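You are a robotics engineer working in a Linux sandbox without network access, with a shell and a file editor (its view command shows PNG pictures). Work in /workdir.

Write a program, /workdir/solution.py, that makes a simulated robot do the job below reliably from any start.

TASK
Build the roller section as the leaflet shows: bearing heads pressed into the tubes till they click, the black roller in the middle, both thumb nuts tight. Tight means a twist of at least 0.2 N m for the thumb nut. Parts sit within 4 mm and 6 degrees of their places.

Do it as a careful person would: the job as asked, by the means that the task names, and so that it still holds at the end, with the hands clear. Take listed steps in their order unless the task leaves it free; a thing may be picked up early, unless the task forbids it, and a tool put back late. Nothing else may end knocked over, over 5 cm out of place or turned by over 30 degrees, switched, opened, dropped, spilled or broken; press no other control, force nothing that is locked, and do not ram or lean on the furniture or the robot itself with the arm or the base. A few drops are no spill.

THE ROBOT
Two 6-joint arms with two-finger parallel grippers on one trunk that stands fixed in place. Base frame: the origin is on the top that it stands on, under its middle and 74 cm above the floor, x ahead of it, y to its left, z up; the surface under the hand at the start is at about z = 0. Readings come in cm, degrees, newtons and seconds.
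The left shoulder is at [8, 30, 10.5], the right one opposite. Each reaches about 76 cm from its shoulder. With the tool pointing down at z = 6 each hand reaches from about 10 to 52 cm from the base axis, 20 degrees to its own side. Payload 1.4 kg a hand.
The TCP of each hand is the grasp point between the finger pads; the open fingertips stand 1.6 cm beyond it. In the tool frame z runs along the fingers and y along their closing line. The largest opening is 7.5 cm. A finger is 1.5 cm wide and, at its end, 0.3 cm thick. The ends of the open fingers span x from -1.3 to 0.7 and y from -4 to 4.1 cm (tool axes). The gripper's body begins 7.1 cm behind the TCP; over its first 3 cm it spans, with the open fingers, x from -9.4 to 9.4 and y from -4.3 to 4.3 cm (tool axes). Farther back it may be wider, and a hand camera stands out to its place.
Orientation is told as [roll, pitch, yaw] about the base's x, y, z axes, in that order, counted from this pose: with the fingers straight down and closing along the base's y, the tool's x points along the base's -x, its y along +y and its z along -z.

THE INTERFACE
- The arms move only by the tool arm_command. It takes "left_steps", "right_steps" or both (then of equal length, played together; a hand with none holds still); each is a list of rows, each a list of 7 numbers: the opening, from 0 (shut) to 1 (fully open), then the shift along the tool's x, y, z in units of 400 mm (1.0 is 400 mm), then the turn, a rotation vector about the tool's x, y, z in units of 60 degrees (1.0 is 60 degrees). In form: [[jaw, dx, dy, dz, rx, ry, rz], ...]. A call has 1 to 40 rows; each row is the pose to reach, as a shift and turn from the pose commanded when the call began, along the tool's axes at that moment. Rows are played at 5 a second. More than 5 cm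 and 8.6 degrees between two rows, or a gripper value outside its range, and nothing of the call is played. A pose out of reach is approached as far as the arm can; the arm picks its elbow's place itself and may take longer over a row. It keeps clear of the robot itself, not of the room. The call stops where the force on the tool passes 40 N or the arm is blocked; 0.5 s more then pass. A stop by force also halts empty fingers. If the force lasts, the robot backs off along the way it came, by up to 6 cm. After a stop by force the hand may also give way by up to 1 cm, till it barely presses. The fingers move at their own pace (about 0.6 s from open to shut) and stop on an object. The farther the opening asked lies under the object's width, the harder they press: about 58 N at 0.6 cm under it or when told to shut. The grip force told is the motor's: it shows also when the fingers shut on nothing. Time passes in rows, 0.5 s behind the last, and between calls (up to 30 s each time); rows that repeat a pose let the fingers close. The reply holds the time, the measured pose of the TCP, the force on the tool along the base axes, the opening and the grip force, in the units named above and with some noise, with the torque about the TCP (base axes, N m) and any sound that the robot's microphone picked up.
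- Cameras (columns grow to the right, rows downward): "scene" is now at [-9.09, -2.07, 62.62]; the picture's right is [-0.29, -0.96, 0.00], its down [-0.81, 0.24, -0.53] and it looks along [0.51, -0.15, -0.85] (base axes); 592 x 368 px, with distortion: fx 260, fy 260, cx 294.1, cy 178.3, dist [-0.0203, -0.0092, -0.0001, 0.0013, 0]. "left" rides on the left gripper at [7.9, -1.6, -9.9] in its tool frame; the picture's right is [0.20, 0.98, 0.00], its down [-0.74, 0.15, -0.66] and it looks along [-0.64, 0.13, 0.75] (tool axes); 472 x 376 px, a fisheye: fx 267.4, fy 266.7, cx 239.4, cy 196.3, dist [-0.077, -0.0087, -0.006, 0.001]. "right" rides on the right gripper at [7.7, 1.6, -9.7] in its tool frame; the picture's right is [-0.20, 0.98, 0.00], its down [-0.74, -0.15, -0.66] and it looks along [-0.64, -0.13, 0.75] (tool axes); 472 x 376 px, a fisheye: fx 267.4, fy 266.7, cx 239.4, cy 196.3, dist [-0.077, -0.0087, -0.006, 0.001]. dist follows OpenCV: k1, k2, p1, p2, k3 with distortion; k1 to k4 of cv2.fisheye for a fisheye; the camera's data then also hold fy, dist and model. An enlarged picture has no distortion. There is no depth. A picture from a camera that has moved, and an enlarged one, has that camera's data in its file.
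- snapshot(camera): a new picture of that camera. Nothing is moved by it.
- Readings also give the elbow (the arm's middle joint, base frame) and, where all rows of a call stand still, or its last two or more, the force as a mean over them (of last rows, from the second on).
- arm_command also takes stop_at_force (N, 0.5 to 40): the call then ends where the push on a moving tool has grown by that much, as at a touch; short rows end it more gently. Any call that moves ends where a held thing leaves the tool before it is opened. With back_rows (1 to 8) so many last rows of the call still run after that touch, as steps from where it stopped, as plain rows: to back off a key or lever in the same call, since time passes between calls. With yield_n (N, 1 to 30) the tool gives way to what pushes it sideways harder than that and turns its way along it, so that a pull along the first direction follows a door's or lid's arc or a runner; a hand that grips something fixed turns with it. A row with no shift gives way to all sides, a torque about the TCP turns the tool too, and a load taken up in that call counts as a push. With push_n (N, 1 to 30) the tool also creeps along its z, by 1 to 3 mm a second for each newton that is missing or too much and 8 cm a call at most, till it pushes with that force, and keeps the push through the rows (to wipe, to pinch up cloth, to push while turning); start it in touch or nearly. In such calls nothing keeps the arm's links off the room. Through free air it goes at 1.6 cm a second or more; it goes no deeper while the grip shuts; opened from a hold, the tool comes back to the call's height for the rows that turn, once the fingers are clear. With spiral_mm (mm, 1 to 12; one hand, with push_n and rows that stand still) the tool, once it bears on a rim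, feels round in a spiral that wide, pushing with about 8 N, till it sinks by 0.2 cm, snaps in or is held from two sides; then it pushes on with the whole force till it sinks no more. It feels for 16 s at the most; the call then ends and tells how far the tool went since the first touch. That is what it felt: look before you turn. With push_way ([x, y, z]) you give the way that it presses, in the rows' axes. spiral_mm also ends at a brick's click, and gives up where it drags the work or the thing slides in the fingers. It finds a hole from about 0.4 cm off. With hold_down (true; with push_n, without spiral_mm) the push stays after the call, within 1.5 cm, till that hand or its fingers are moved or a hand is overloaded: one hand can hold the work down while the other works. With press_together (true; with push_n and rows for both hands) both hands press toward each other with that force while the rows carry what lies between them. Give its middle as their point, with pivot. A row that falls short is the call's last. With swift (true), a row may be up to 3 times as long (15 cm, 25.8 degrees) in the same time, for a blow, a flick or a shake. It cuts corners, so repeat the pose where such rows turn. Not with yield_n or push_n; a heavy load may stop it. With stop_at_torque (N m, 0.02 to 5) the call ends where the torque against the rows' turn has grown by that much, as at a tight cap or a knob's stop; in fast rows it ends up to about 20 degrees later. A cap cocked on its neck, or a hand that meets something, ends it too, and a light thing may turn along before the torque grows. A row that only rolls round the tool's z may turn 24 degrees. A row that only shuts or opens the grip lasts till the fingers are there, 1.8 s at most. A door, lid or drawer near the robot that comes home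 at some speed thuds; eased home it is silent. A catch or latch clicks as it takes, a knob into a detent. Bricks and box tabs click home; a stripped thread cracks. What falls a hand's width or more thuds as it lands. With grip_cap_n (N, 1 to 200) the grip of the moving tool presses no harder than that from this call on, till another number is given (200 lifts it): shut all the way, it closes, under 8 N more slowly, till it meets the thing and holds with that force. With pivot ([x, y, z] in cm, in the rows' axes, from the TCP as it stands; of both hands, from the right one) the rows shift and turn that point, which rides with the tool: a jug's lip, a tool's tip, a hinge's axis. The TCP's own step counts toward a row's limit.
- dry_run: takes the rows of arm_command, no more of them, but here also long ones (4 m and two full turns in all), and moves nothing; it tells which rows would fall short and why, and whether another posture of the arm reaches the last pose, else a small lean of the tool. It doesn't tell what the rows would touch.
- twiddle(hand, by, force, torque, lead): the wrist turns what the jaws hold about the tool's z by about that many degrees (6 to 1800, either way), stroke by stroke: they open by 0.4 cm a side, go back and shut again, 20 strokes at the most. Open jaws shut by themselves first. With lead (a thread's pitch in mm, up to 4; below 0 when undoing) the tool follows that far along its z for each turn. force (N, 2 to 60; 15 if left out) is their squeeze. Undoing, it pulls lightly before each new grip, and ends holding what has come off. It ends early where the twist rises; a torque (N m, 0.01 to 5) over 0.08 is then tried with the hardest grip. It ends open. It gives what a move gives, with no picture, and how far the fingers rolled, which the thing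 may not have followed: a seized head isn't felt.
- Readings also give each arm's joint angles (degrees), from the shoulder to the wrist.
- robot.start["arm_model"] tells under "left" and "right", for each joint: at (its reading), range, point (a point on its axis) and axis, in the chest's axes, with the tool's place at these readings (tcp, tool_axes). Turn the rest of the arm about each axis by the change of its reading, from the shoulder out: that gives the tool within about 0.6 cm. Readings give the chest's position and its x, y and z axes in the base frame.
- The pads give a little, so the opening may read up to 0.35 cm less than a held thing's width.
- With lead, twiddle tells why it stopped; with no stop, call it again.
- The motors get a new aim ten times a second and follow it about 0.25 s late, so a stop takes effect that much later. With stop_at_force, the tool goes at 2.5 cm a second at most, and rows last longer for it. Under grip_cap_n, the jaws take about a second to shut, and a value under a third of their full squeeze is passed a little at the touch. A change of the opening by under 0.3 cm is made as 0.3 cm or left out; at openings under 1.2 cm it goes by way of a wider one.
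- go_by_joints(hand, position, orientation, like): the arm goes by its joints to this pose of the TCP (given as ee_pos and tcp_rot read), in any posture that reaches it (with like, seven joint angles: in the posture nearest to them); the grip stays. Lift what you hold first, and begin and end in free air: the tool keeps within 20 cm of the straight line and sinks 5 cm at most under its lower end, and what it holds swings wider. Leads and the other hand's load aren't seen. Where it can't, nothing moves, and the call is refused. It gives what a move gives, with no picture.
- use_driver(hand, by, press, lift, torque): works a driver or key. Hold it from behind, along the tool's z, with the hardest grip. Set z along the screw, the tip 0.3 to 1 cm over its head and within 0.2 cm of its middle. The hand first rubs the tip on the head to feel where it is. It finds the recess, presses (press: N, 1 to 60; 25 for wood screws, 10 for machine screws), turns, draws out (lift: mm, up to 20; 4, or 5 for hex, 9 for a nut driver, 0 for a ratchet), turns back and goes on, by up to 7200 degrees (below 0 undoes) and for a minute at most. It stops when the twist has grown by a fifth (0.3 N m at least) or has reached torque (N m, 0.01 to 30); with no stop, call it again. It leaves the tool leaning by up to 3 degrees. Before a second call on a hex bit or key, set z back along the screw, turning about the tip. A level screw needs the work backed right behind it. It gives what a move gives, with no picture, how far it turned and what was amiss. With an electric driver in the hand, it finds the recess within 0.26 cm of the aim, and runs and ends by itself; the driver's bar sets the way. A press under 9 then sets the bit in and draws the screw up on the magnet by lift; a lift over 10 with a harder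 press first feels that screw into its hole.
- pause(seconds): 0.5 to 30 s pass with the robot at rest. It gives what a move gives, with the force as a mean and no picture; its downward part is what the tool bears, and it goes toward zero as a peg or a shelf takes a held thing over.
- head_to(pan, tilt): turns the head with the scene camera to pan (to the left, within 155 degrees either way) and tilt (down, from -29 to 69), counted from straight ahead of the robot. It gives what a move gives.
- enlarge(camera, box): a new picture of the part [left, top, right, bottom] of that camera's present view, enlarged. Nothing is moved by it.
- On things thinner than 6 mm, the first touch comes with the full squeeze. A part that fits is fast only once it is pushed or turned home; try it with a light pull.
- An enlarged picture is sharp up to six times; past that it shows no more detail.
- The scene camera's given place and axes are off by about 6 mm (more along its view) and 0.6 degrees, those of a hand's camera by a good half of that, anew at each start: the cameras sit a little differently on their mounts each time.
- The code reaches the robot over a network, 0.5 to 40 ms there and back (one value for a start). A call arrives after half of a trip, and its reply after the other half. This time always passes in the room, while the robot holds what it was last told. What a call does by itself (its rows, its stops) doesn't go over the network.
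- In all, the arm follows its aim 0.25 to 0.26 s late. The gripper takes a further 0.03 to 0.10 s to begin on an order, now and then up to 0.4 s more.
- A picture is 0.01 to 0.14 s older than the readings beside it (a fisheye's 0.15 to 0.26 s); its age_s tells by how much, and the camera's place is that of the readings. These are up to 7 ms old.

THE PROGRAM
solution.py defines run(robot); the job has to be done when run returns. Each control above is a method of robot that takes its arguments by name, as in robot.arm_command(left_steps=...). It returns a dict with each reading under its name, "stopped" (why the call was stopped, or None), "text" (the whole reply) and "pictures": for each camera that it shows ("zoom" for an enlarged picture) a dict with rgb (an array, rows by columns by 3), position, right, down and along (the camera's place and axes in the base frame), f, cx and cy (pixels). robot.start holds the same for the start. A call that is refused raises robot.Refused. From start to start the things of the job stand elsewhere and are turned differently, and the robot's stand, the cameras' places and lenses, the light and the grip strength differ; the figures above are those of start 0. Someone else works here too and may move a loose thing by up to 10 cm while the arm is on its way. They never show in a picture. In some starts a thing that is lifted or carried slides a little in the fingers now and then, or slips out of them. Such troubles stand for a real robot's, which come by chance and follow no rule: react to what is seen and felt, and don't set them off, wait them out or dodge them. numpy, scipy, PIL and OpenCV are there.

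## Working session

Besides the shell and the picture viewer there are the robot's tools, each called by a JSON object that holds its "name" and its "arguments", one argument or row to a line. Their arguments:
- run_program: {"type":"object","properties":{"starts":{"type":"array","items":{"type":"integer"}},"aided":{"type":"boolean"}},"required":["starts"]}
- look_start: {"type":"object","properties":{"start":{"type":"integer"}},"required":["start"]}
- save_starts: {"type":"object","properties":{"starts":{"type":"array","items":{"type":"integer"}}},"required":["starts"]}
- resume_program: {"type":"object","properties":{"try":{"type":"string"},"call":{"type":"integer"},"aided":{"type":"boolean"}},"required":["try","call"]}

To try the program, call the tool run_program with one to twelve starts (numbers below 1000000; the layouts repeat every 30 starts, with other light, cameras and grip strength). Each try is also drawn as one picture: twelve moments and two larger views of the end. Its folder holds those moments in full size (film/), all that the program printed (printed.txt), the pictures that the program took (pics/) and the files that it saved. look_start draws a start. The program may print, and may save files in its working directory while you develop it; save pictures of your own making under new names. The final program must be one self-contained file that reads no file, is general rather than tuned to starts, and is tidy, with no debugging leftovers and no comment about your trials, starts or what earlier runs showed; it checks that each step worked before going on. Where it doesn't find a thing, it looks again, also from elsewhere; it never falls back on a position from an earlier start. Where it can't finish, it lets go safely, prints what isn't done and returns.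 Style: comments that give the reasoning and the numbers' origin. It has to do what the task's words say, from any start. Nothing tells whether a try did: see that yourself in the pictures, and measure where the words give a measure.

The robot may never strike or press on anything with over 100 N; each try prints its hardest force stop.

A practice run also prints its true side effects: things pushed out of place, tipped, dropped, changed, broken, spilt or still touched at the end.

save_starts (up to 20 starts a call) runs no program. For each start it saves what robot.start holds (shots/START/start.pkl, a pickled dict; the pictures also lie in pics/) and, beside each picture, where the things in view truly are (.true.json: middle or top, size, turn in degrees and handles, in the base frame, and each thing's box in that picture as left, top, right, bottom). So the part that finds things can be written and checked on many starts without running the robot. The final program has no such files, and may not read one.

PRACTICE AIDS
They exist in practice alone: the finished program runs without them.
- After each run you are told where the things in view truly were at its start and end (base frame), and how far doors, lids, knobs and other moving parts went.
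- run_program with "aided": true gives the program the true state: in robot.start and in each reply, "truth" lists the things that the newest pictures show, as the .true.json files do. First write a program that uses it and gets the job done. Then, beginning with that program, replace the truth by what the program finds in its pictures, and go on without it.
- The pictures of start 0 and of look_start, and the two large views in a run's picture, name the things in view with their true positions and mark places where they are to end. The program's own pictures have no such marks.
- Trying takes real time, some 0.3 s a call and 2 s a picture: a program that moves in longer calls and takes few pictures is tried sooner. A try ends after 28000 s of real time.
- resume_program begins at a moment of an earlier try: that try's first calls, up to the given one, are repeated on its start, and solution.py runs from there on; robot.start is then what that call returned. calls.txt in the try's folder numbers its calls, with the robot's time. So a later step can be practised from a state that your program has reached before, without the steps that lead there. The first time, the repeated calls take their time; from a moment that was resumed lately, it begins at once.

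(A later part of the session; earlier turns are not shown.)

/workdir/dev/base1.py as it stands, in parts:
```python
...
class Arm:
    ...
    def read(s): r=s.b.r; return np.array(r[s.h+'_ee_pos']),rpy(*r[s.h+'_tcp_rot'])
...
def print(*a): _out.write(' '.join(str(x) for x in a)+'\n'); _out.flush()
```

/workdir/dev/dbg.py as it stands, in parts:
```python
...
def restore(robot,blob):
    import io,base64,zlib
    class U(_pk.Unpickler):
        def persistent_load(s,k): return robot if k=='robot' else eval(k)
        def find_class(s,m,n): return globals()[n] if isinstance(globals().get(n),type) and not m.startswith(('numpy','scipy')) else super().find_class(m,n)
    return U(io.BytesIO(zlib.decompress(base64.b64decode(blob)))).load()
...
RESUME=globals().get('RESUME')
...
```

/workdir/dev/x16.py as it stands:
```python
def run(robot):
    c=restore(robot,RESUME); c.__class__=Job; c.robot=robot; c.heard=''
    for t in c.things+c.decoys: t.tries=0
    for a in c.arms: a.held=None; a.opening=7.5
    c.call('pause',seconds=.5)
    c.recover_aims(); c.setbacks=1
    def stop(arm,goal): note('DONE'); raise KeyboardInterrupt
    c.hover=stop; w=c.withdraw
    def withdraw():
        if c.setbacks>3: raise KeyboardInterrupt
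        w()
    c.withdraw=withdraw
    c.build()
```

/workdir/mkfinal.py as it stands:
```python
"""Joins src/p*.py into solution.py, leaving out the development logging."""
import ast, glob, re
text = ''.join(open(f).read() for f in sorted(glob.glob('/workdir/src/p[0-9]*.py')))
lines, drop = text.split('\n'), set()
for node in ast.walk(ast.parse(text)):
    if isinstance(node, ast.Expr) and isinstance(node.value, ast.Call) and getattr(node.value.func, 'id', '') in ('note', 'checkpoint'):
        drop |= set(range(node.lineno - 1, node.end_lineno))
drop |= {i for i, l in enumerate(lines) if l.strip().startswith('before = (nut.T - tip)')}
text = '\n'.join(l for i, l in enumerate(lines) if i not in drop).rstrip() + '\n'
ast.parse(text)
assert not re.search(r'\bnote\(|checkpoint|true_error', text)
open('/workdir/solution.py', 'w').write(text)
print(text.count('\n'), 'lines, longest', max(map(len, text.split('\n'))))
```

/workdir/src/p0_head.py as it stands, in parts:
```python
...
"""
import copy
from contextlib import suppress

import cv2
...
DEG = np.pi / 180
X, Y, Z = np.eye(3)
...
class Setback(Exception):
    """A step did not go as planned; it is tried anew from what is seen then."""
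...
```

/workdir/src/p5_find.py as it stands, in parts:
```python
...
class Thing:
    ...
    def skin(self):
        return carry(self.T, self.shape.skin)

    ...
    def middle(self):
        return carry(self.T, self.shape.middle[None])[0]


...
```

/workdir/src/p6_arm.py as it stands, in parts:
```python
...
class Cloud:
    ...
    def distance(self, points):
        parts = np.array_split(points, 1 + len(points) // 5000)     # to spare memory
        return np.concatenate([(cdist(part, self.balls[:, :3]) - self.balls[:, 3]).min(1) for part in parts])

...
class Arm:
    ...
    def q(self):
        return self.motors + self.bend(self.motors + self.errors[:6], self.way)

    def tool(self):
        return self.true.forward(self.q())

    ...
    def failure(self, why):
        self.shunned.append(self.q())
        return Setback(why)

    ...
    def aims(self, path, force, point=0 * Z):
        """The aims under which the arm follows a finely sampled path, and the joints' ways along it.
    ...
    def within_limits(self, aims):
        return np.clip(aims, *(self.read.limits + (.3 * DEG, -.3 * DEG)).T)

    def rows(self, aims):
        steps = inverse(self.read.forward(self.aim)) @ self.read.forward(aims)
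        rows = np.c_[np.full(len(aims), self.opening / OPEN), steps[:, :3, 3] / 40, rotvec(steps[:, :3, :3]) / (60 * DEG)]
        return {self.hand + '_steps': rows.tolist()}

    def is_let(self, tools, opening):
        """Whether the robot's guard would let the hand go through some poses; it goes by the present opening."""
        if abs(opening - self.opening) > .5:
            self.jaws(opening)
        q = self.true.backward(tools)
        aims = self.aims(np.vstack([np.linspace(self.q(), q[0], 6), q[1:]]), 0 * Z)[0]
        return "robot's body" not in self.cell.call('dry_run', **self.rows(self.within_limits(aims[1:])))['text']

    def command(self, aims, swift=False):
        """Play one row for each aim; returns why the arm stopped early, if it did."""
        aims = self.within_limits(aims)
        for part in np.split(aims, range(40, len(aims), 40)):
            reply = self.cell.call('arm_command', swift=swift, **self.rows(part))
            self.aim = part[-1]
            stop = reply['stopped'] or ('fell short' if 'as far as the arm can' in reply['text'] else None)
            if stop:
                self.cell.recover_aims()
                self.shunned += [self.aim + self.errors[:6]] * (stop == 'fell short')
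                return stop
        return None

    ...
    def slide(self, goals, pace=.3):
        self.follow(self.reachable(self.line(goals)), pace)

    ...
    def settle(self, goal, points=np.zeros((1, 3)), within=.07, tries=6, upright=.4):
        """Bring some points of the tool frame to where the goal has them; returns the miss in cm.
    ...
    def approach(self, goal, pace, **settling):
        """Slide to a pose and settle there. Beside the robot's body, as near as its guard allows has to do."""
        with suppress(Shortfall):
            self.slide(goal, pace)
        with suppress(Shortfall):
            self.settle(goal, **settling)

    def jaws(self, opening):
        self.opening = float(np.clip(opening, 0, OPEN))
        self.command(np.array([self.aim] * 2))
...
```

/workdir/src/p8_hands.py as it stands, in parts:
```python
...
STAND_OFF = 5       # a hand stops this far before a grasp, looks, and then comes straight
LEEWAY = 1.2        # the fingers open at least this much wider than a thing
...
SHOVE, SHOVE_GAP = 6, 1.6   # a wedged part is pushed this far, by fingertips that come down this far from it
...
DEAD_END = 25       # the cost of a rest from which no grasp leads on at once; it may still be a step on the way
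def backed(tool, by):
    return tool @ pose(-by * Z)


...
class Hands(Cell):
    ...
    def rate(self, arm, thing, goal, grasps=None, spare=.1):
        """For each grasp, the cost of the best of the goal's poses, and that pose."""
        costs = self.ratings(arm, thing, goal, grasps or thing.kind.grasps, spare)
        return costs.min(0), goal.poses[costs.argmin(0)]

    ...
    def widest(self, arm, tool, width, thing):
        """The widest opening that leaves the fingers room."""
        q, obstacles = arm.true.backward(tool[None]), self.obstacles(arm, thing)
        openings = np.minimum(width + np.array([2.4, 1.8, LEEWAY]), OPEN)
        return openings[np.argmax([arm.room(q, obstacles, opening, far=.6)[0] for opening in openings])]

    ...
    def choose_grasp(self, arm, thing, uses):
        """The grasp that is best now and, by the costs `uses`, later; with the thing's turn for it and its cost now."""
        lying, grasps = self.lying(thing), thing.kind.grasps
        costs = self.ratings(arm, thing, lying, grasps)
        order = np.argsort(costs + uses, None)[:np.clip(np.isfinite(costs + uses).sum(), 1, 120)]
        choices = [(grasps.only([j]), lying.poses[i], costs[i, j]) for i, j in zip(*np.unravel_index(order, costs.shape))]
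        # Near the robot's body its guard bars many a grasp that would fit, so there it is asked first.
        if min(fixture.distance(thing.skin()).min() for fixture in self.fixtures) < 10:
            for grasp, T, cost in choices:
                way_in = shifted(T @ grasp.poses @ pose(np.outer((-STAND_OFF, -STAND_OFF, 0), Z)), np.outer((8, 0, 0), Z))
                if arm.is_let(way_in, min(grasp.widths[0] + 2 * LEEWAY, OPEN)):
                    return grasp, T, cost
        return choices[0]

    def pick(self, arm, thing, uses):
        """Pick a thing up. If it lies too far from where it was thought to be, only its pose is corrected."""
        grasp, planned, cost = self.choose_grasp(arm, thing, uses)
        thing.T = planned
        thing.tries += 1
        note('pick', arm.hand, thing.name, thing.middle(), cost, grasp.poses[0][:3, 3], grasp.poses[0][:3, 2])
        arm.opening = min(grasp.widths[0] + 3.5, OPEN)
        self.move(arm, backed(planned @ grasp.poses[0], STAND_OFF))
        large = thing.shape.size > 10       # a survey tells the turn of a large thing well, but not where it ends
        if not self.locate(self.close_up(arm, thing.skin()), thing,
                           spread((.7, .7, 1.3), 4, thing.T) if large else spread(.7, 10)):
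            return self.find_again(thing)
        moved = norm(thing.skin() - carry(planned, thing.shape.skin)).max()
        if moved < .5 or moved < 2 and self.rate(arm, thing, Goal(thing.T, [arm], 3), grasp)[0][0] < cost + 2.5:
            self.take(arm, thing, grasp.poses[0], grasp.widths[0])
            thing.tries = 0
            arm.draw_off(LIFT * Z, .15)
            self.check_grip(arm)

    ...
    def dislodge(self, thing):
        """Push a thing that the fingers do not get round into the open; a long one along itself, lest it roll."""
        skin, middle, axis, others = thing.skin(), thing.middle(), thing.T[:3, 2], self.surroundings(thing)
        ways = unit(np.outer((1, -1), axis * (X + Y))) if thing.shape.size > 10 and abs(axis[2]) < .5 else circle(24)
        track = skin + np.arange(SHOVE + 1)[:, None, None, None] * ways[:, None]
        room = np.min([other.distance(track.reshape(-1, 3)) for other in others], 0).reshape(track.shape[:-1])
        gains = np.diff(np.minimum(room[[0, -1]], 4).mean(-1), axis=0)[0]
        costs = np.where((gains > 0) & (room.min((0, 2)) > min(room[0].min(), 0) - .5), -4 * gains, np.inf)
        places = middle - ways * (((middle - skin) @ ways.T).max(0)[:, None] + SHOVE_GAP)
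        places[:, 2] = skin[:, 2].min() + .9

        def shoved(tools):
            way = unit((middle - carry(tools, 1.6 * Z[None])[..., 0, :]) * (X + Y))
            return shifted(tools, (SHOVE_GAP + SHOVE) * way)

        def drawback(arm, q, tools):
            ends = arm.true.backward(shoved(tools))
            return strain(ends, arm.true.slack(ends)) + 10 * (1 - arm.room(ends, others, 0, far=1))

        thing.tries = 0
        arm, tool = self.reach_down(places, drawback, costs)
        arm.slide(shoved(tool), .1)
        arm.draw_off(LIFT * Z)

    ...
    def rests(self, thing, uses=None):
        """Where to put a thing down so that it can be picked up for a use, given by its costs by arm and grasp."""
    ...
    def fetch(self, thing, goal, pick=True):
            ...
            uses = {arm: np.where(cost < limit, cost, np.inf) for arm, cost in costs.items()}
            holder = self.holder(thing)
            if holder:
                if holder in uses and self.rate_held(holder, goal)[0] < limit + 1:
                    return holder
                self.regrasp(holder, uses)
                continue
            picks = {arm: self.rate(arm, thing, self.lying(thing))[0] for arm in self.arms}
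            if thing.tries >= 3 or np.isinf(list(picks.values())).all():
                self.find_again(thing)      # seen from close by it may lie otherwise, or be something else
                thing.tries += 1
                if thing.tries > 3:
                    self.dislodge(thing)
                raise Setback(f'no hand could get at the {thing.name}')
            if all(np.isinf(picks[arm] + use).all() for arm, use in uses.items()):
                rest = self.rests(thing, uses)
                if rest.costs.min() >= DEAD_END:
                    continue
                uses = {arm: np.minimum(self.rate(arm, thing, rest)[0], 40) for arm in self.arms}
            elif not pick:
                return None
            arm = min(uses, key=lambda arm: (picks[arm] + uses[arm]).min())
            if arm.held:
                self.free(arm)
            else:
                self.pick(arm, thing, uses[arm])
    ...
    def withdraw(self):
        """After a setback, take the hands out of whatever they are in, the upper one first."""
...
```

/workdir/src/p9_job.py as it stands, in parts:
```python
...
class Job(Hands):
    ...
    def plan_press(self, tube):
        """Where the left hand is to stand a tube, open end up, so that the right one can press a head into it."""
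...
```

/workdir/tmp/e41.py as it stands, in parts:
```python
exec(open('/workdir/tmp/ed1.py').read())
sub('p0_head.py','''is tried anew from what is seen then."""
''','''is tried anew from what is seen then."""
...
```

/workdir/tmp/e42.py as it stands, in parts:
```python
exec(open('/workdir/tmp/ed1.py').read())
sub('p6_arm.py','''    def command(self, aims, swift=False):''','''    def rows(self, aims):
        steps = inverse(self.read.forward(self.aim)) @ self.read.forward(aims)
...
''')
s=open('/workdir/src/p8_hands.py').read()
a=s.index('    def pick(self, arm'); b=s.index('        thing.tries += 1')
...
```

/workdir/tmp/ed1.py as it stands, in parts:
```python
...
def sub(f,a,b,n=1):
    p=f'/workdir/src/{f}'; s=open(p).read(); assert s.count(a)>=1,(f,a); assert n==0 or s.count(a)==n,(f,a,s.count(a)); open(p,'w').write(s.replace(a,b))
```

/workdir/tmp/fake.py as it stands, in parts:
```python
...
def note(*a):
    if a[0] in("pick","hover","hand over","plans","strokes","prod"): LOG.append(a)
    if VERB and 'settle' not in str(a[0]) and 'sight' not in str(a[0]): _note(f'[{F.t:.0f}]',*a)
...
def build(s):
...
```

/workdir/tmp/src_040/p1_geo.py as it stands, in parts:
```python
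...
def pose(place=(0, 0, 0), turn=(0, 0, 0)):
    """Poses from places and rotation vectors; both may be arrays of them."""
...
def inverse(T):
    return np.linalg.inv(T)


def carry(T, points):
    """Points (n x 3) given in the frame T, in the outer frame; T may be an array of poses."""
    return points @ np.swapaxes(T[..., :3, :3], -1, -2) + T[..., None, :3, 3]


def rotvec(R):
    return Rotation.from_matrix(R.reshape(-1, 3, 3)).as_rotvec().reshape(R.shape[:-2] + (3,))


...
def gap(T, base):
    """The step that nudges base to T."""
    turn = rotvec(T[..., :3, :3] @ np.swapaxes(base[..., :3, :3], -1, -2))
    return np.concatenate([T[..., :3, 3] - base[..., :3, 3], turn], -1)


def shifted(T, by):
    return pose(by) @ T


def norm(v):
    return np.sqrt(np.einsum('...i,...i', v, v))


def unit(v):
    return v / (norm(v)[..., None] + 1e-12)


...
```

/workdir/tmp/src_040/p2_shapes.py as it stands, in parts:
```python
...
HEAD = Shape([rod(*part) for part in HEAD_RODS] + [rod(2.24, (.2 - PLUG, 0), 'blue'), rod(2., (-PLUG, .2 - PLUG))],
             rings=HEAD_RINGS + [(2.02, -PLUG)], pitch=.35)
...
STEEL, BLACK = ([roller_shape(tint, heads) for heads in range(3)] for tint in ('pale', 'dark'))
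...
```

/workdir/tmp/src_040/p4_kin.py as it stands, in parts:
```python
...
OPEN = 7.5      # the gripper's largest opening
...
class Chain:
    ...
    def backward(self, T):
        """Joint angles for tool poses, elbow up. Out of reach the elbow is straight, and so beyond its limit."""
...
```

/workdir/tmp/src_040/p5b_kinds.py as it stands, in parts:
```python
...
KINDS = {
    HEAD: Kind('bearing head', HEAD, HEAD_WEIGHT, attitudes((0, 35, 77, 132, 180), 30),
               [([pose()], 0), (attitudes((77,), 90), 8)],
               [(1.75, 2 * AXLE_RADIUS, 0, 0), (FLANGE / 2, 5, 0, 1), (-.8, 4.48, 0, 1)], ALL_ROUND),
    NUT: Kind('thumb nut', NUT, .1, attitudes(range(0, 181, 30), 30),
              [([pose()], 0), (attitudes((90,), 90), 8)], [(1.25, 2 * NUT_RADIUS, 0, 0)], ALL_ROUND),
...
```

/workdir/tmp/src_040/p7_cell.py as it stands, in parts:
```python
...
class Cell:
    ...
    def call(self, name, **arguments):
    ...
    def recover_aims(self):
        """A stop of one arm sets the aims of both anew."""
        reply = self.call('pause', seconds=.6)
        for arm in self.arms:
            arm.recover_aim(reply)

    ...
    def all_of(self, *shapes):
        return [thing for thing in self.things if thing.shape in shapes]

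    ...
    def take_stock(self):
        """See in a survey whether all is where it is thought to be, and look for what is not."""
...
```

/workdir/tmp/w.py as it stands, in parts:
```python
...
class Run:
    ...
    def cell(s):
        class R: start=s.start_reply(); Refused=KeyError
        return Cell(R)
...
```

```bash
cd /workdir/runs/044_start173; grep -c dry_run out.txt; grep "SETBACK\|CHECKPOINT\|pick \|hover\|  > arm\|took\|prod\|real\|DONE\|REFUSED" out.txt | sed 's/out of reach, approached as far as the arm can: //; s/arm_command//' | cut -c1-190 | head -50; grep dry_run out.txt | cut -c1-200 | head -12
```

```text
3
[26|1044] pick left bearing head [ 12.78 -24.63   1.93] 3.77 [-0.5   0.    2.62] [ 0.5   0.   -0.87]
[30|1055]   >  left hand row 3 (row 3: the arm would meet the robot's body; short by 0.9 cm and 1.0 degrees)
[32|1057]   >  left hand row 1 (row 1: the arm would meet the robot's body; short by 1.1 cm and 2.0 degrees)
[34|1059]   >  left hand row 1 (row 1: the arm would meet the robot's body; short by 0.3 cm and 1.0 degrees)
[36|1060]   >  left hand row 1 (row 1: the arm would meet the robot's body; short by 4.5 cm and 1.0 degrees)
[38|1063]   took bearing head 0.00 1.00 [0.68 1.96 2.63]
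[41|1066]   >  left hand row 1 (row 1: the arm would meet the robot's body; short by 0.4 cm and 0.0 degrees)
[42|1067] SETBACK the left arm stopped: fell short
[48|1075]   >  left hand row 1 (row 1: the arm would meet the robot's body; short by 0.3 cm and 0.0 degrees)
[66|1088] pick left bearing head [ 12.92 -24.63   2.  ] 5.10 [-0.77  0.    2.39] [ 0.77  0.   -0.64]
[70|1112]   >  left hand row 3 (row 3: the arm would meet the robot's body; short by 0.7 cm and 0.0 degrees)
[74|1117]   >  left hand row 7 (row 7: the arm would meet the robot's body; short by 0.9 cm and 1.0 degrees)
[76|1119]   >  left hand row 1 (row 1: the arm would meet the robot's body; short by 2.2 cm and 3.0 degrees)
[78|1121]   took bearing head 0.00 1.00 [0.34 2.18 0.29]
[81|1125]   >  left hand row 2 (row 2: the arm would meet the robot's body; short by 0.7 cm and 2.0 degrees)
[82|1126] SETBACK the left arm stopped: fell short
[84|1128]   >  left hand row 1 (row 1: the arm would meet the robot's body; short by 0.6 cm and 1.0 degrees)
[87|1130]   >  left hand row 1 (row 1: the arm would meet the robot's body; short by 0.4 cm and 1.0 degrees)
[104|1156] pick right bearing head [ 12.82 -24.57   1.95] 10.57 [0.84 0.   2.75] [-0.64  0.   -0.77]
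[111|1167]   took bearing head 0.86 1.00 [-0.09  0.01 -0.06]
[114|1170] DONE
    T = self.hover(arm, goal)
    def stop(arm,goal): note('DONE'); raise KeyboardInterrupt
[114|1170] real 197.13 cpu 58.49
[26|1044]   > dry_run left hand would fall short: row 4, 7 (row 4: joint 4 at its end (1 is at the shoulder); short by 22.9 cm and 236.0 degrees; no clear posture reaches the last pose from here)
[66|1088]   > dry_run left hand would fall short: row 5, 7 (row 5: joint 4 at its end (1 is at the shoulder); short by 21.6 cm and 219.0 degrees; no clear posture reaches the last pose from here)
[104|1156]   > dry_run every row is in reach
```

```bash
cd /workdir; cat > tmp/e43.py <<'E'
exec(open('/workdir/tmp/ed1.py').read())
sub('p6_arm.py','''        rows = np.c_[np.full(len(aims), self.opening / OPEN), steps[:, :3, 3] / 40, rotvec(steps[:, :3, :3]) / (60 * DEG)]
        return {self.hand + '_steps': rows.tolist()}
''','''        return np.c_[np.full(len(aims), self.opening / OPEN), steps[:, :3, 3] / 40, rotvec(steps[:, :3, :3]) / (60 * DEG)]
''')
sub('p6_arm.py','''        aims = self.aims(np.vstack([np.linspace(self.q(), q[0], 6), q[1:]]), 0 * Z)[0]
        return "robot's body" not in self.cell.call('dry_run', **self.rows(self.within_limits(aims[1:])))['text']
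''','''        rows = self.rows(self.within_limits(self.aims(np.vstack([np.linspace(self.q(), q[0], 9), q[1:]]), 0 * Z)[0][1:]))
        for before, turn in zip(rows[:, 4:], rows[1:, 4:]):     # long rows must not jump from +180 to -180 degrees
            turn -= 6 * unit(turn) * (norm(turn - before) > 3)
        return "robot's body" not in self.cell.call('dry_run', **{self.hand + '_steps': rows.tolist()})['text']
''')
sub('p6_arm.py',"swift=swift, **self.rows(part))","swift=swift, **{self.hand + '_steps': self.rows(part).tolist()})")
sub('p6_arm.py','''            self.settle(goal, **settling)
''','''            self.settle(goal, **settling)
        if norm(gap(goal, self.tool())[:3]) > 1.5:      # a finger's width
            raise self.failure(f'the {self.hand} hand is held back')
''')
E
python tmp/e43.py; ./mk.sh dev/x16.py runs/040_start173/ck522.pkl
```

```text
2552 solution.py
```

{"name": "resume_program", "arguments": {
  "try": "040_start173",
  "call": 568
}}

```text
start 173: the program ran to its end; ended at 1163 s after 138 calls; force stops 0; side effects: bed head20 is still touched; picture: runs/045_start173/film.png
truly, at the start (base frame, cm): roller frame middle [27.2, -6.4, 4.4], turned -98.0 degrees; steel roller tube middle [35.8, 14.0, 3.7], turned 0.0 degrees; rubber roller tube middle [19.8, 14.0, 3.7], turned 0.0 degrees; steel roller tube middle [27.8, 14.0, 3.7], turned 0.0 degrees; side guide middle [28.0, -40.7, 2.4], turned -90.0 degrees; side guide middle [23.6, -48.1, 2.4], turned -70.0 degrees; bearing head middle [36.0, -25.7, 3.1], turned 90.0 degrees; bearing head middle [36.0, -33.5, 3.1], turned 90.0 degrees; bearing head middle [22.5, -24.0, 3.1], turned -78.0 degrees; bearing head middle [28.0, -33.5, 3.1], turned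 90.0 degrees; bearing head middle [13.3, -23.0, 2.7], turned 67.0 degrees; thumb nut middle [27.3, 27.3, 2.1], turned -178.0 degrees; thumb nut middle [36.0, 23.6, 2.1], turned -57.0 degrees; bearing board middle [27.5, -35.5, 0.6], turned -90.0 degrees; tube board middle [27.5, 19.5, 1.8], turned -90.0 degrees; blue t-shirt middle [47.2, 47.6, 4.6], its own corners (two of the hem, then the upper outer ends) [[37.3, 51.9, 0.2], [40.5, 50.0, 0.1], [37.5, 43.6, 3.1], [37.5, 45.1, 0.4]], the middle of its top edge [53.0, 45.4, 7.9], 13% lying open
truly, at the end (base frame, cm): roller frame middle [27.2, -6.4, 4.4], turned -98.0 degrees; steel roller tube middle [35.9, 14.0, 3.7], turned -180.0 degrees; rubber roller tube middle [27.2, -6.4, 4.1], turned -7.0 degrees; steel roller tube middle [34.6, -7.4, 4.1], turned -7.0 degrees; side guide middle [28.0, -40.7, 2.4], turned -90.0 degrees; side guide middle [23.6, -48.1, 2.4], turned -70.0 degrees; bearing head middle [33.7, -14.3, 4.1], turned 173.0 degrees; bearing head middle [35.5, -0.4, 4.1], turned -7.0 degrees; bearing head middle [26.3, -13.3, 4.1], turned -7.0 degrees; bearing head middle [28.2, 0.6, 4.1], turned -7.0 degrees; bearing head middle [12.5, -24.6, 5.7], turned 55.0 degrees; bearing head middle [35.9, 6.9, 3.7], turned -180.0 degrees; thumb nut middle [27.2, 27.3, 2.1], turned -178.0 degrees; thumb nut middle [36.0, 23.6, 2.1], turned -57.0 degrees; bearing board middle [27.5, -35.5, 0.6], turned -90.0 degrees; orange wiper middle [25.2, 45.7, 1.9], its own corners [[15.3, 43.6, 2.6], [16.5, 51.3, 0.1], [35.1, 55.6, 0.1], [22.3, 41.2, 1.0]], 28% lying open
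the second steel roller: the left hand is held back
the second steel roller: the left hand is held back
~~~~~~~~^^^^^^^^^^^^^
  File "solution.py", line 2026, in fetch
    self.regrasp(holder, uses)
    ~~~~~~~~~~~~^^^^^^^^^^^^^^
  File "solution.py", line 2006, in regrasp
    return self.put_down(holder, rest)
           ~~~~~~~~~~~~~^^^^^^^^^^^^^^
  File "solution.py", line 1904, in put_down
    self.lower(arm, goal)
    ~~~~~~~~~~^^^^^^^^^^^
  File "solution.py", line 1896, in lower
    T = self.hover(arm, goal)
  File "solution.py", line 2466, in stop
    def stop(arm,goal): note('DONE'); raise KeyboardInterrupt
                                      ^^^^^^^^^^^^^^^^^^^^^^^
KeyboardInterrupt
```

```bash
cd /workdir/runs/045_start173; grep -c dry_run out.txt; grep "SETBACK\|CHECKPOINT\|pick \|hover\|  > arm\|took\|prod\|real\|DONE\|REFUSED" out.txt | sed 's/out of reach, approached as far as the arm can: //; s/arm_command//' | cut -c1-190 | head -50; grep dry_run out.txt | sed 's/.*dry_run//; s/[0-9.]* cm and.*//' | sort | uniq -c
```

```text
37
[41|1046] pick left bearing head [ 12.78 -24.63   1.93] 3.77 [-0.5   0.    2.62] [ 0.5   0.   -0.87]
[45|1057]   >  left hand row 3 (row 3: the arm would meet the robot's body; short by 1.0 cm and 1.0 degrees)
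[47|1058]   >  left hand row 1 (row 1: the arm would meet the robot's body; short by 1.8 cm and 1.0 degrees)
[49|1061]   >  left hand row 2 (row 2: the arm would meet the robot's body; short by 0.7 cm and 1.0 degrees)
[51|1062]   >  left hand row 1 (row 1: the arm would meet the robot's body; short by 4.3 cm and 1.0 degrees)
[52|1064] SETBACK the left hand is held back
[58|1071]   >  left hand row 2 (row 2: the arm would meet the robot's body; short by 0.7 cm and 0.0 degrees)
[95|1084] pick left bearing head [ 12.95 -24.62   2.  ] 5.07 [-0.77  0.    2.39] [ 0.77  0.   -0.64]
[99|1109]   >  left hand row 3 (row 3: the arm would meet the robot's body; short by 0.8 cm and 0.0 degrees)
[103|1114]   >  left hand row 7 (row 7: the arm would meet the robot's body; short by 0.8 cm and 1.0 degrees)
[105|1116]   >  left hand row 1 (row 1: the arm would meet the robot's body; short by 2.2 cm and 2.0 degrees)
[106|1117] SETBACK the left hand is held back
[108|1119]   >  left hand row 1 (row 1: the arm would meet the robot's body; short by 0.6 cm and 1.0 degrees)
[111|1122]   >  left hand row 2 (row 2: the arm would meet the robot's body; short by 0.9 cm and 2.0 degrees)
[128|1148] pick right bearing head [ 12.85 -24.58   1.95] 10.52 [0.84 0.   2.75] [-0.64  0.   -0.77]
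[135|1159]   took bearing head 0.86 1.00 [-0.12 -0.02 -0.07]
[138|1163] DONE
    T = self.hover(arm, goal)
    def stop(arm,goal): note('DONE'); raise KeyboardInterrupt
[138|1163] real 226.11 cpu 60.45
      1  every row is in reach
     35  left hand would fall short: row 10 (row 10: the arm would meet the robot's body; short by 
      1  left hand would fall short: row 9, 10 (row 9: the arm would meet the robot's body; short by 
```

```bash
cd /workdir; grep dry_run runs/045_start173/out.txt | sed 's/.*short by //; s/ cm.*//' | tr '\n' ' '; cat > tmp/e44.py <<'E'
exec(open('/workdir/tmp/ed1.py').read())
sub('p0_head.py','import copy\n','import copy\nimport re\n')
sub('p6_arm.py','''    def is_let(self, tools, opening):
        """Whether the robot's guard would let the hand go through some poses; it goes by the present opening."""
''','''    def barred_by(self, tools, opening):
        """How far short the robot's guard would keep the hand of some poses; it goes by the present opening."""
''')
sub('p6_arm.py','''        return "robot's body" not in self.cell.call('dry_run', **{self.hand + '_steps': rows.tolist()})['text']
''','''        reply = self.cell.call('dry_run', **{self.hand + '_steps': rows.tolist()})
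        return max(map(float, re.findall(r"robot's body; short by ([\\d.]+)", reply['text'])), default=0)
''')
s=open('/workdir/src/p8_hands.py').read()
a=s.index("        # Near the robot's body its guard bars"); b=s.index('    def pick(self, arm')
s=s[:a]+'''        if min(fixture.distance(thing.skin()).min() for fixture in self.fixtures) > 10:
            return choices[0]
        # Near the robot's body its guard bars many a grasp that would fit, so there it is asked first.
        shortfalls = []
        for grasp, T, _ in choices:
            way_in = shifted(T @ grasp.poses @ pose(np.outer((-STAND_OFF, -STAND_OFF, 0), Z)), np.outer((8, 0, 0), Z))
            shortfalls.append(arm.barred_by(way_in, min(grasp.widths[0] + 2 * LEEWAY, OPEN)))
            if not shortfalls[-1]:
                break
        if min(shortfalls) > 1.2:       # less may do, since the arm's aim lies beyond where it comes to rest
            arm.shunned += [arm.true.backward(T @ grasp.poses[0]) for grasp, T, _ in choices[::8]]
            raise Setback(f'the {thing.name} lies too near the robot for the {arm.hand} hand')
        return choices[np.argmin(shortfalls)]

'''+s[b:]
s=s.replace('''        grasp, planned, cost = self.choose_grasp(arm, thing, uses)
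        thing.T = planned
        thing.tries += 1
''','''        thing.tries += 1
        grasp, planned, cost = self.choose_grasp(arm, thing, uses)
        thing.T = planned
''')
open('/workdir/src/p8_hands.py','w').write(s)
E
python tmp/e44.py; grep -n "\bre\b" src/*.py | head; sed -i 's/^    def stop(arm,goal)/    c.setbacks=1\n&/' dev/x16.py; cat > dev/x17.py <<'E'
def run(robot):
    c=restore(robot,RESUME); c.__class__=Job; c.robot=robot; c.heard=''
    for t in c.things+c.decoys: t.tries=0
    for a in c.arms: a.held=None; a.opening=7.5
    c.call('pause',seconds=.5)
    head=min(c.all_of(HEAD),key=lambda t:norm(t.middle()-(39.33,-38.19,3))); G=KINDS[HEAD].grasps.poses
    g=G[(norm(G[:,:3,3]-(-.34,0,2.69))+norm(G[:,:3,2]-(.34,0,-.94))).argmin()]
    c.right.held,c.right.held_width,c.right.grip,c.right.opening=head,.86,inverse(g),0
    c.recover_aims(); c.setbacks=1; c.withdraw(); c.take_stock()
    tube=c.all_of(BLACK[0])[0]; stand,press=c.plan_press(tube); uses=c.rate(c.left,tube,stand)[0]; uses[uses>uses.min()+3]=np.inf
    try: g,T,cost=c.choose_grasp(c.left,tube,uses); note('chosen',g.poses[0][:3,3],cost)
    except Setback as e: note('SETBACK',e)
    note('before',tube.middle(),tube.T[:3,2])
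    try: c.dislodge(tube)
    except Setback as e: note('SETBACK',e)
E
./mk.sh dev/x17.py runs/040_start134/ck267.pkl
```

```text
4.0 3.7 3.8 3.3 2.9 3.3 4.0 3.6 0.4 2.3 3.8 2.7 3.3 5.2 5.1 4.9 2.6 5.1 2.1 4.8 4.9 4.6 2.9 2.6 0.5 3.9 3.6 1.5 3.9 1.8 3.7 3.4 3.0 3.6 3.3 4.7 [128|1148]   > dry_run every row is in reach src/p0_head.py:14:import re
src/p6_arm.py:156:        return max(map(float, re.findall(r"robot's body; short by ([\d.]+)", reply['text'])), default=0)
2562 solution.py
```

{"name": "resume_program", "arguments": {
  "try": "040_start134",
  "call": 300
}}

```text
start 134: the program ran to its end; ended at 564 s after 29 calls; force stops 0; side effects: bed head11 is still touched; bed tube1 is still touched; picture: runs/046_start134/film.png
truly, at the start (base frame, cm): roller frame middle [25.7, -12.8, 4.4], turned 174.0 degrees; steel roller tube middle [46.0, 10.2, 3.7], turned 3.0 degrees; rubber roller tube middle [30.1, 9.4, 3.7], turned 3.0 degrees; steel roller tube middle [38.0, 9.8, 3.7], turned 3.0 degrees; side guide middle [38.0, -45.7, 2.4], turned -90.0 degrees; side guide middle [34.7, -55.8, 2.1], turned -68.0 degrees; bearing head middle [48.2, -30.9, 3.1], turned -180.0 degrees; bearing head middle [46.0, -38.5, 3.1], turned 90.0 degrees; bearing head middle [38.0, -30.7, 3.1], turned 90.0 degrees; bearing head middle [38.0, -38.5, 3.1], turned 90.0 degrees; bearing head middle [26.4, -30.0, 3.1], turned 138.0 degrees; bearing head middle [30.0, -38.5, 3.1], turned 90.0 degrees; thumb nut middle [23.0, 22.9, 1.3], turned 101.0 degrees; thumb nut middle [36.5, 21.0, 2.1], turned 7.0 degrees; orange wiper middle [35.2, 40.7, 1.9], its own corners [[25.3, 38.6, 2.6], [26.5, 46.3, 0.1], [45.1, 50.6, 0.1], [32.3, 36.2, 1.0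]], 28% lying open; tube board middle [37.4, 15.3, 1.8], turned -87.0 degrees
truly, at the end (base frame, cm): roller frame middle [25.7, -12.8, 4.4], turned 174.0 degrees; steel roller tube middle [46.0, 10.2, 3.7], turned 3.0 degrees; rubber roller tube middle [8.2, 0.5, 3.0], turned -161.0 degrees; steel roller tube middle [24.9, -20.2, 4.1], turned -96.0 degrees; side guide middle [38.0, -45.7, 2.4], turned -90.0 degrees; side guide middle [34.7, -55.8, 2.1], turned -68.0 degrees; bearing head middle [31.9, -20.9, 4.1], turned 84.0 degrees; bearing head middle [46.0, -38.5, 3.1], turned 90.0 degrees; bearing head middle [17.9, -19.5, 4.1], turned 84.0 degrees; bearing head middle [41.9, -36.4, 11.9], turned 95.0 degrees; bearing head middle [26.4, -30.0, 3.1], turned 137.0 degrees; bearing head middle [30.0, -38.5, 3.1], turned 90.0 degrees; thumb nut middle [23.0, 22.9, 1.3], turned 101.0 degrees; thumb nut middle [36.5, 21.0, 2.1], turned 7.0 degrees; bearing board middle [37.5, -40.5, 0.6], turned -90.0 degrees; leaflet middle [63.5, -13.0, 13.3], turned -90.0 degrees
```

```bash
cd /workdir/runs/046_start134; grep -v "sight\|found\|dry_run" out.txt | cut -c1-190 | head -50; grep dry_run out.txt | sed 's/.*short by //; s/ cm.*//' | tr '\n' ' '
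```

```text
[21|530] plans [8.31 7.43 7.   6.82 6.4  7.42 8.68 6.26 7.38 6.66] [[14.0, -3.0], [14.0, -7.0], [10.0, -5.0], [22.0, 3.0], [18.0, 3.0], [10.0, -9.0], [6.0, -9.0], [14.0, 3.0], [14.0, -11.0],
[24|530] SETBACK the black tube lies too near the robot for the left hand
[24|530] before [6.86 4.91 2.5 ] [-0.38  0.93  0.  ]
[24|530] prod left 9.46 [ 3.25 12.98  2.31] [ 0.35 -0.35 -0.87] [-0.71 -0.71  0.  ]
[27|557]    settle 0.06 [-0.03 -0.04 -0.02]
[29|564] real 66.64 cpu 16.05
3.4 1.5 3.7 
```

```bash
cd /workdir; cat > tmp/e45.py <<'E'
exec(open('/workdir/tmp/ed1.py').read())
sub('p8_hands.py','''            way_in = shifted(T @ grasp.poses @ pose(np.outer((-STAND_OFF, -STAND_OFF, 0), Z)), np.outer((8, 0, 0), Z))
            shortfalls.append(arm.barred_by(way_in, min(grasp.widths[0] + 2 * LEEWAY, OPEN)))
''','''            tool = T @ grasp.poses[0]
            way_in = np.array([shifted(backed(tool, STAND_OFF), 8 * Z), backed(tool, STAND_OFF), tool])
            shortfalls.append(arm.barred_by(way_in, self.widest(arm, tool, grasp.widths[0], thing)))
''')
sub('p8_hands.py','''        def shoved(tools):
            way = unit((middle - carry(tools, 1.6 * Z[None])[..., 0, :]) * (X + Y))
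            return shifted(tools, (SHOVE_GAP + SHOVE) * way)

        def drawback(arm, q, tools):
            ends = arm.true.backward(shoved(tools))
''','''        def way(tools):
            return unit((middle - carry(tools, 1.6 * Z[None])[..., 0, :]) * (X + Y))

        def drawback(arm, q, tools):
            ends = arm.true.backward(shifted(tools, (SHOVE_GAP + SHOVE) * way(tools)))
''')
sub('p8_hands.py','''        arm.slide(shoved(tool), .1)
''','''        arm.slide(shifted(tool, np.outer((SHOVE_GAP + SHOVE, SHOVE / 2), way(tool))), .1)    # and back, out of a bore
''')
sub('p8_hands.py',"if thing.tries >= 3 or","if thing.tries >= 4 or")
sub('p8_hands.py',"if thing.tries > 3:","if thing.tries > 4:")
sub('p8_hands.py','''            if all(np.isinf(picks[arm] + use).all() for arm, use in uses.items()):
                rest = self.rests(thing, uses)
                if rest.costs.min() >= DEAD_END:
''','''            direct = any(np.isfinite(picks[arm] + use).any() for arm, use in uses.items())
            if not direct or thing.tries >= 2:      # then any grasp will do that gets it to a better place
                rest = self.rests(thing, uses)
                if rest.costs.min() >= DEAD_END and not direct:
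''')
E
python tmp/e45.py; python - <<'E'
s=open('/workdir/dev/x17.py').read()
s=s[:s.index("    c.recover_aims(); c.setbacks=1;")]+'''    c.recover_aims(); c.setbacks=1
    def stop(arm,goal): note('DONE'); raise KeyboardInterrupt
    c.hover=stop; w=c.withdraw
    def withdraw():
        if c.setbacks>4: raise KeyboardInterrupt
        w()
    c.withdraw=withdraw
    c.build()
'''
open('/workdir/dev/x17.py','w').write(s)
E
./mk.sh dev/x17.py runs/040_start134/ck267.pkl
```

```text
2564 solution.py
```

{"name": "resume_program", "arguments": {
  "try": "040_start134",
  "call": 300
}}

```text
start 134: the program ran to its end; ended at 564 s after 37 calls; force stops 0; side effects: bed tube1 is still touched; bed head11 is still touched; picture: runs/047_start134/film.png
truly, at the start (base frame, cm): roller frame middle [25.7, -12.8, 4.4], turned 174.0 degrees; steel roller tube middle [46.0, 10.2, 3.7], turned 3.0 degrees; rubber roller tube middle [30.1, 9.4, 3.7], turned 3.0 degrees; steel roller tube middle [38.0, 9.8, 3.7], turned 3.0 degrees; side guide middle [38.0, -45.7, 2.4], turned -90.0 degrees; side guide middle [34.7, -55.8, 2.1], turned -68.0 degrees; bearing head middle [48.2, -30.9, 3.1], turned -180.0 degrees; bearing head middle [46.0, -38.5, 3.1], turned 90.0 degrees; bearing head middle [38.0, -30.7, 3.1], turned 90.0 degrees; bearing head middle [38.0, -38.5, 3.1], turned 90.0 degrees; bearing head middle [26.4, -30.0, 3.1], turned 138.0 degrees; bearing head middle [30.0, -38.5, 3.1], turned 90.0 degrees; thumb nut middle [23.0, 22.9, 1.3], turned 101.0 degrees; thumb nut middle [36.5, 21.0, 2.1], turned 7.0 degrees; orange wiper middle [35.2, 40.7, 1.9], its own corners [[25.3, 38.6, 2.6], [26.5, 46.3, 0.1], [45.1, 50.6, 0.1],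 [32.3, 36.2, 1.0]], 28% lying open; tube board middle [37.4, 15.3, 1.8], turned -87.0 degrees
truly, at the end (base frame, cm): roller frame middle [25.7, -12.8, 4.4], turned 174.0 degrees; steel roller tube middle [46.0, 10.2, 3.7], turned 3.0 degrees; rubber roller tube middle [6.1, 5.5, 5.8], turned -161.0 degrees; steel roller tube middle [24.9, -20.2, 4.1], turned -96.0 degrees; side guide middle [38.0, -45.7, 2.4], turned -90.0 degrees; side guide middle [34.7, -55.8, 2.1], turned -68.0 degrees; bearing head middle [31.9, -20.9, 4.1], turned 84.0 degrees; bearing head middle [46.0, -38.5, 3.1], turned 90.0 degrees; bearing head middle [17.9, -19.5, 4.1], turned 84.0 degrees; bearing head middle [41.9, -36.6, 11.9], turned 95.0 degrees; bearing head middle [26.4, -30.0, 3.1], turned 137.0 degrees; bearing head middle [30.0, -38.5, 3.1], turned 90.0 degrees; thumb nut middle [23.0, 22.9, 1.3], turned 101.0 degrees; thumb nut middle [36.5, 21.0, 2.1], turned 7.0 degrees; bearing board middle [37.5, -40.5, 0.6], turned -90.0 degrees; leaflet middle [63.5, -13.0, 13.3], turned -90.0 degrees
 File "solution.py", line 2410, in next_step
    arm = {GUIDE: self.lay_guide, NUT: self.lay_nut}.get(shape, self.lay_roller)(shape, seat)
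  File "solution.py", line 2249, in lay_roller
    self.press_head(roller)
    ~~~~~~~~~~~~~~~^^^^^^^^
  File "solution.py", line 2213, in press_head
    self.lower(left, stand)
    ~~~~~~~~~~^^^^^^^^^^^^^
  File "solution.py", line 1904, in lower
    T = self.hover(arm, goal)
  File "solution.py", line 2478, in stop
    def stop(arm,goal): note('DONE'); raise KeyboardInterrupt
                                      ^^^^^^^^^^^^^^^^^^^^^^^
KeyboardInterrupt
```

```bash
cd /workdir/runs/047_start134; grep -v "sight\|found\|dry_run" out.txt | cut -c1-190 | head -40; grep dry_run out.txt | sed 's/.*short by //; s/ cm.*//' | tr '\n' ' '
```

```text
[21|530] plans [8.31 7.43 7.   6.82 6.4  7.42 8.68 6.26 7.38 6.66] [[14.0, -3.0], [14.0, -7.0], [10.0, -5.0], [22.0, 3.0], [18.0, 3.0], [10.0, -9.0], [6.0, -9.0], [14.0, 3.0], [14.0, -11.0],
[25|544] pick left black tube [6.85 4.91 2.54] 4.69 [0. 0. 3.] [-0.94  0.   -0.34]
[29|554]    settle 0.18 [-0.1  -0.15  0.09]
[30|556]   > arm_command left hand out of reach, approached as far as the arm can: row 5 (row 5: the arm would meet the robot's body; short by 0.3 cm and 0.0 degrees)
[31|557]    settle 0.54 [-0.05 -0.4  -0.35]
[32|557]   > arm_command left hand out of reach, approached as far as the arm can: row 1 (row 1: the arm would meet the robot's body; short by 0.8 cm and 1.0 degrees)
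[34|560]   took black tube 4.96 5.00 [0.04 0.41 0.33]
[37|564] DONE
[37|564] Traceback (most recent call last):
  File "solution.py", line 2561, in run
    try: _run(_Proxy(robot))
         ~~~~^^^^^^^^^^^^^^^
  File "solution.py", line 2484, in run
    c.build()
    ~~~~~~~^^
  File "solution.py", line 2434, in build
    self.next_step()
    ~~~~~~~~~~~~~~^^
  File "solution.py", line 2410, in next_step
    arm = {GUIDE: self.lay_guide, NUT: self.lay_nut}.get(shape, self.lay_roller)(shape, seat)
  File "solution.py", line 2249, in lay_roller
    self.press_head(roller)
    ~~~~~~~~~~~~~~~^^^^^^^^
  File "solution.py", line 2213, in press_head
    self.lower(left, stand)
    ~~~~~~~~~~^^^^^^^^^^^^^
  File "solution.py", line 1904, in lower
    T = self.hover(arm, goal)
  File "solution.py", line 2478, in stop
    def stop(arm,goal): note('DONE'); raise KeyboardInterrupt
                                      ^^^^^^^^^^^^^^^^^^^^^^^
KeyboardInterrupt

[37|564] real 62.75 cpu 16.50
2.6 0.9 3.9 
```

```bash
cd /workdir; rm -rf tmp/src_048; cp -r src tmp/src_048; python mkfinal.py; cp solution.py tmp/final_048.py; python - <<'E'
import ast,re,collections,builtins
t=open('/workdir/solution.py').read(); tree=ast.parse(t)
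words=collections.Counter(re.findall(r'[A-Za-z_]\w*',t))
defs={n.name for n in ast.walk(tree) if isinstance(n,(ast.FunctionDef,ast.ClassDef))}|{n.id for n in ast.walk(tree) if isinstance(n,ast.Name) and isinstance(n.ctx,ast.Store)}|{n.attr for n in ast.walk(tree) if isinstance(n,ast.Attribute) and isinstance(n.ctx,ast.Store)}
print('once:',[d for d in defs if words[d]<2])
args={a.arg for n in ast.walk(tree) if isinstance(n,ast.arguments) for a in n.args+n.kwonlyargs+([n.vararg] if n.vararg else [])+([n.kwarg] if n.kwarg else [])}
imps={(a.asname or a.name) for n in ast.walk(tree) if isinstance(n,(ast.Import,ast.ImportFrom)) for a in n.names}
exc={n.name for n in ast.walk(tree) if isinstance(n,ast.ExceptHandler)}
print('undefined:',{n.id for n in ast.walk(tree) if isinstance(n,ast.Name)}-defs-args-imps-exc-set(dir(builtins)))
print([i for i,l in enumerate(t.split('\n')) if len(l)>125])
E
(OMP_NUM_THREADS=1 timeout 250 python tmp/fake.py 21 29 | cut -c1-120); ls runs | sed 's/.*start//' | sort -n | uniq | tail -5
```

```text
2440 lines, longest 130
once: []
undefined: set()
[284, 685, 872, 1519, 2077, 2153]
21 ok sim 873 cpu 54 mem 129 | ^Rh1 ^Lt2 vLt2 vRh3 | vLt4 ^Rh1 ^Lt2 vLt1 vRh3 vLt4 ^Lt2 vLt2 | | ^Rh1 ^Lt2 vLt2 vRh3 | v
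29 ok sim 955 cpu 59 mem 161 | ^Rh1 ^Lt2 vLt1 vRh4 | vLt3 ^Rh1 ^Lt2 vLt1 vRh3 vLt3 ^Rt1 vRt1 | | ^Rh1 ^Lt3 vLt1 vRh4 | v
171
173
179
203
209
```

```bash
cd /workdir; awk 'length>122 {print FILENAME": "FNR": "$0}' src/*.py | grep -v "note("
```

```text
src/p2_shapes.py: 167: HEAD_RODS = [(2.5, (0, FLANGE), 'blue'), (1.2, (FLANGE, HUB_TOP - .1), None), (AXLE_RADIUS, (HUB_TOP - .1, AXLE_TOP - .1), None)]
src/p2_shapes.py: 196: # The end of a stud that stands out of its guide, from its tip. Only its outline tells; the thread's ridges all look alike.
src/p4_kin.py: 111:         return np.concatenate([np.concatenate([carry(T, b[:, :3]), np.broadcast_to(b[:, 3:], q.shape[:-1] + (len(b), 1))], -1)
src/p5b_kinds.py: 29:             rows += [(poses[i], width, cost + .8 * depths[i] ** 2) for i in np.flatnonzero(free)[:1 if width > 4.8 else None]]
src/p6_arm.py: 119:         return sum((5 * np.exp(-(norm((q - bad) * (1, 1, 1, 1, 1, .5)) / .6) ** 2) for bad in self.shunned), 0 * q[..., 0])
src/p6_arm.py: 137:         pull = ways * self.friction(path) + self.trim + (self.load(path) + self.true.torques(path, point, force)) / STIFFNESS
src/p7_cell.py: 212:         found = find(view, shape, attitudes((0,), 1, rolls=range(0, 180 if shape is FRAME else 360, 3)), 1, [], FLAT_DOUBT, FEET)
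src/p9_job.py: 8:              ('the first steel roller', STEEL, 1), ('the black roller', BLACK, 0), ('the second steel roller', STEEL, -1))]
src/p9_job.py: 11:          + [(f'the {name} thumb nut', NUT, pose(side * STUD + GUIDE_TOP * Z)) for name, side in (('first', 1), ('second', -1))])
src/p9_job.py: 88:         if not any(heights.max() < max(below, 0) + .6 for heights in self.descents(arm, self.frame, seats, points, above, below)):
src/p9_job.py: 118:                 plans.append((costs[best] + self.rate(self.right, tube, press, KINDS[HEAD].grasps)[0].min(), stand, press))
src/p9_job.py: 180:             if self.press_on(arm, way, T, ends).max() < 1.45 and self.press_on(arm, shifted(T, -.3 * Z), T, ends).max() < .6:
src/p9_job.py: 209:         self.insert(arm, AROUND @ seat, np.array([hole, hole, hole, pin]), STUD_TOP - WALL_TOP + .3, PIN_TOP - WALL_TOP + .5)
```

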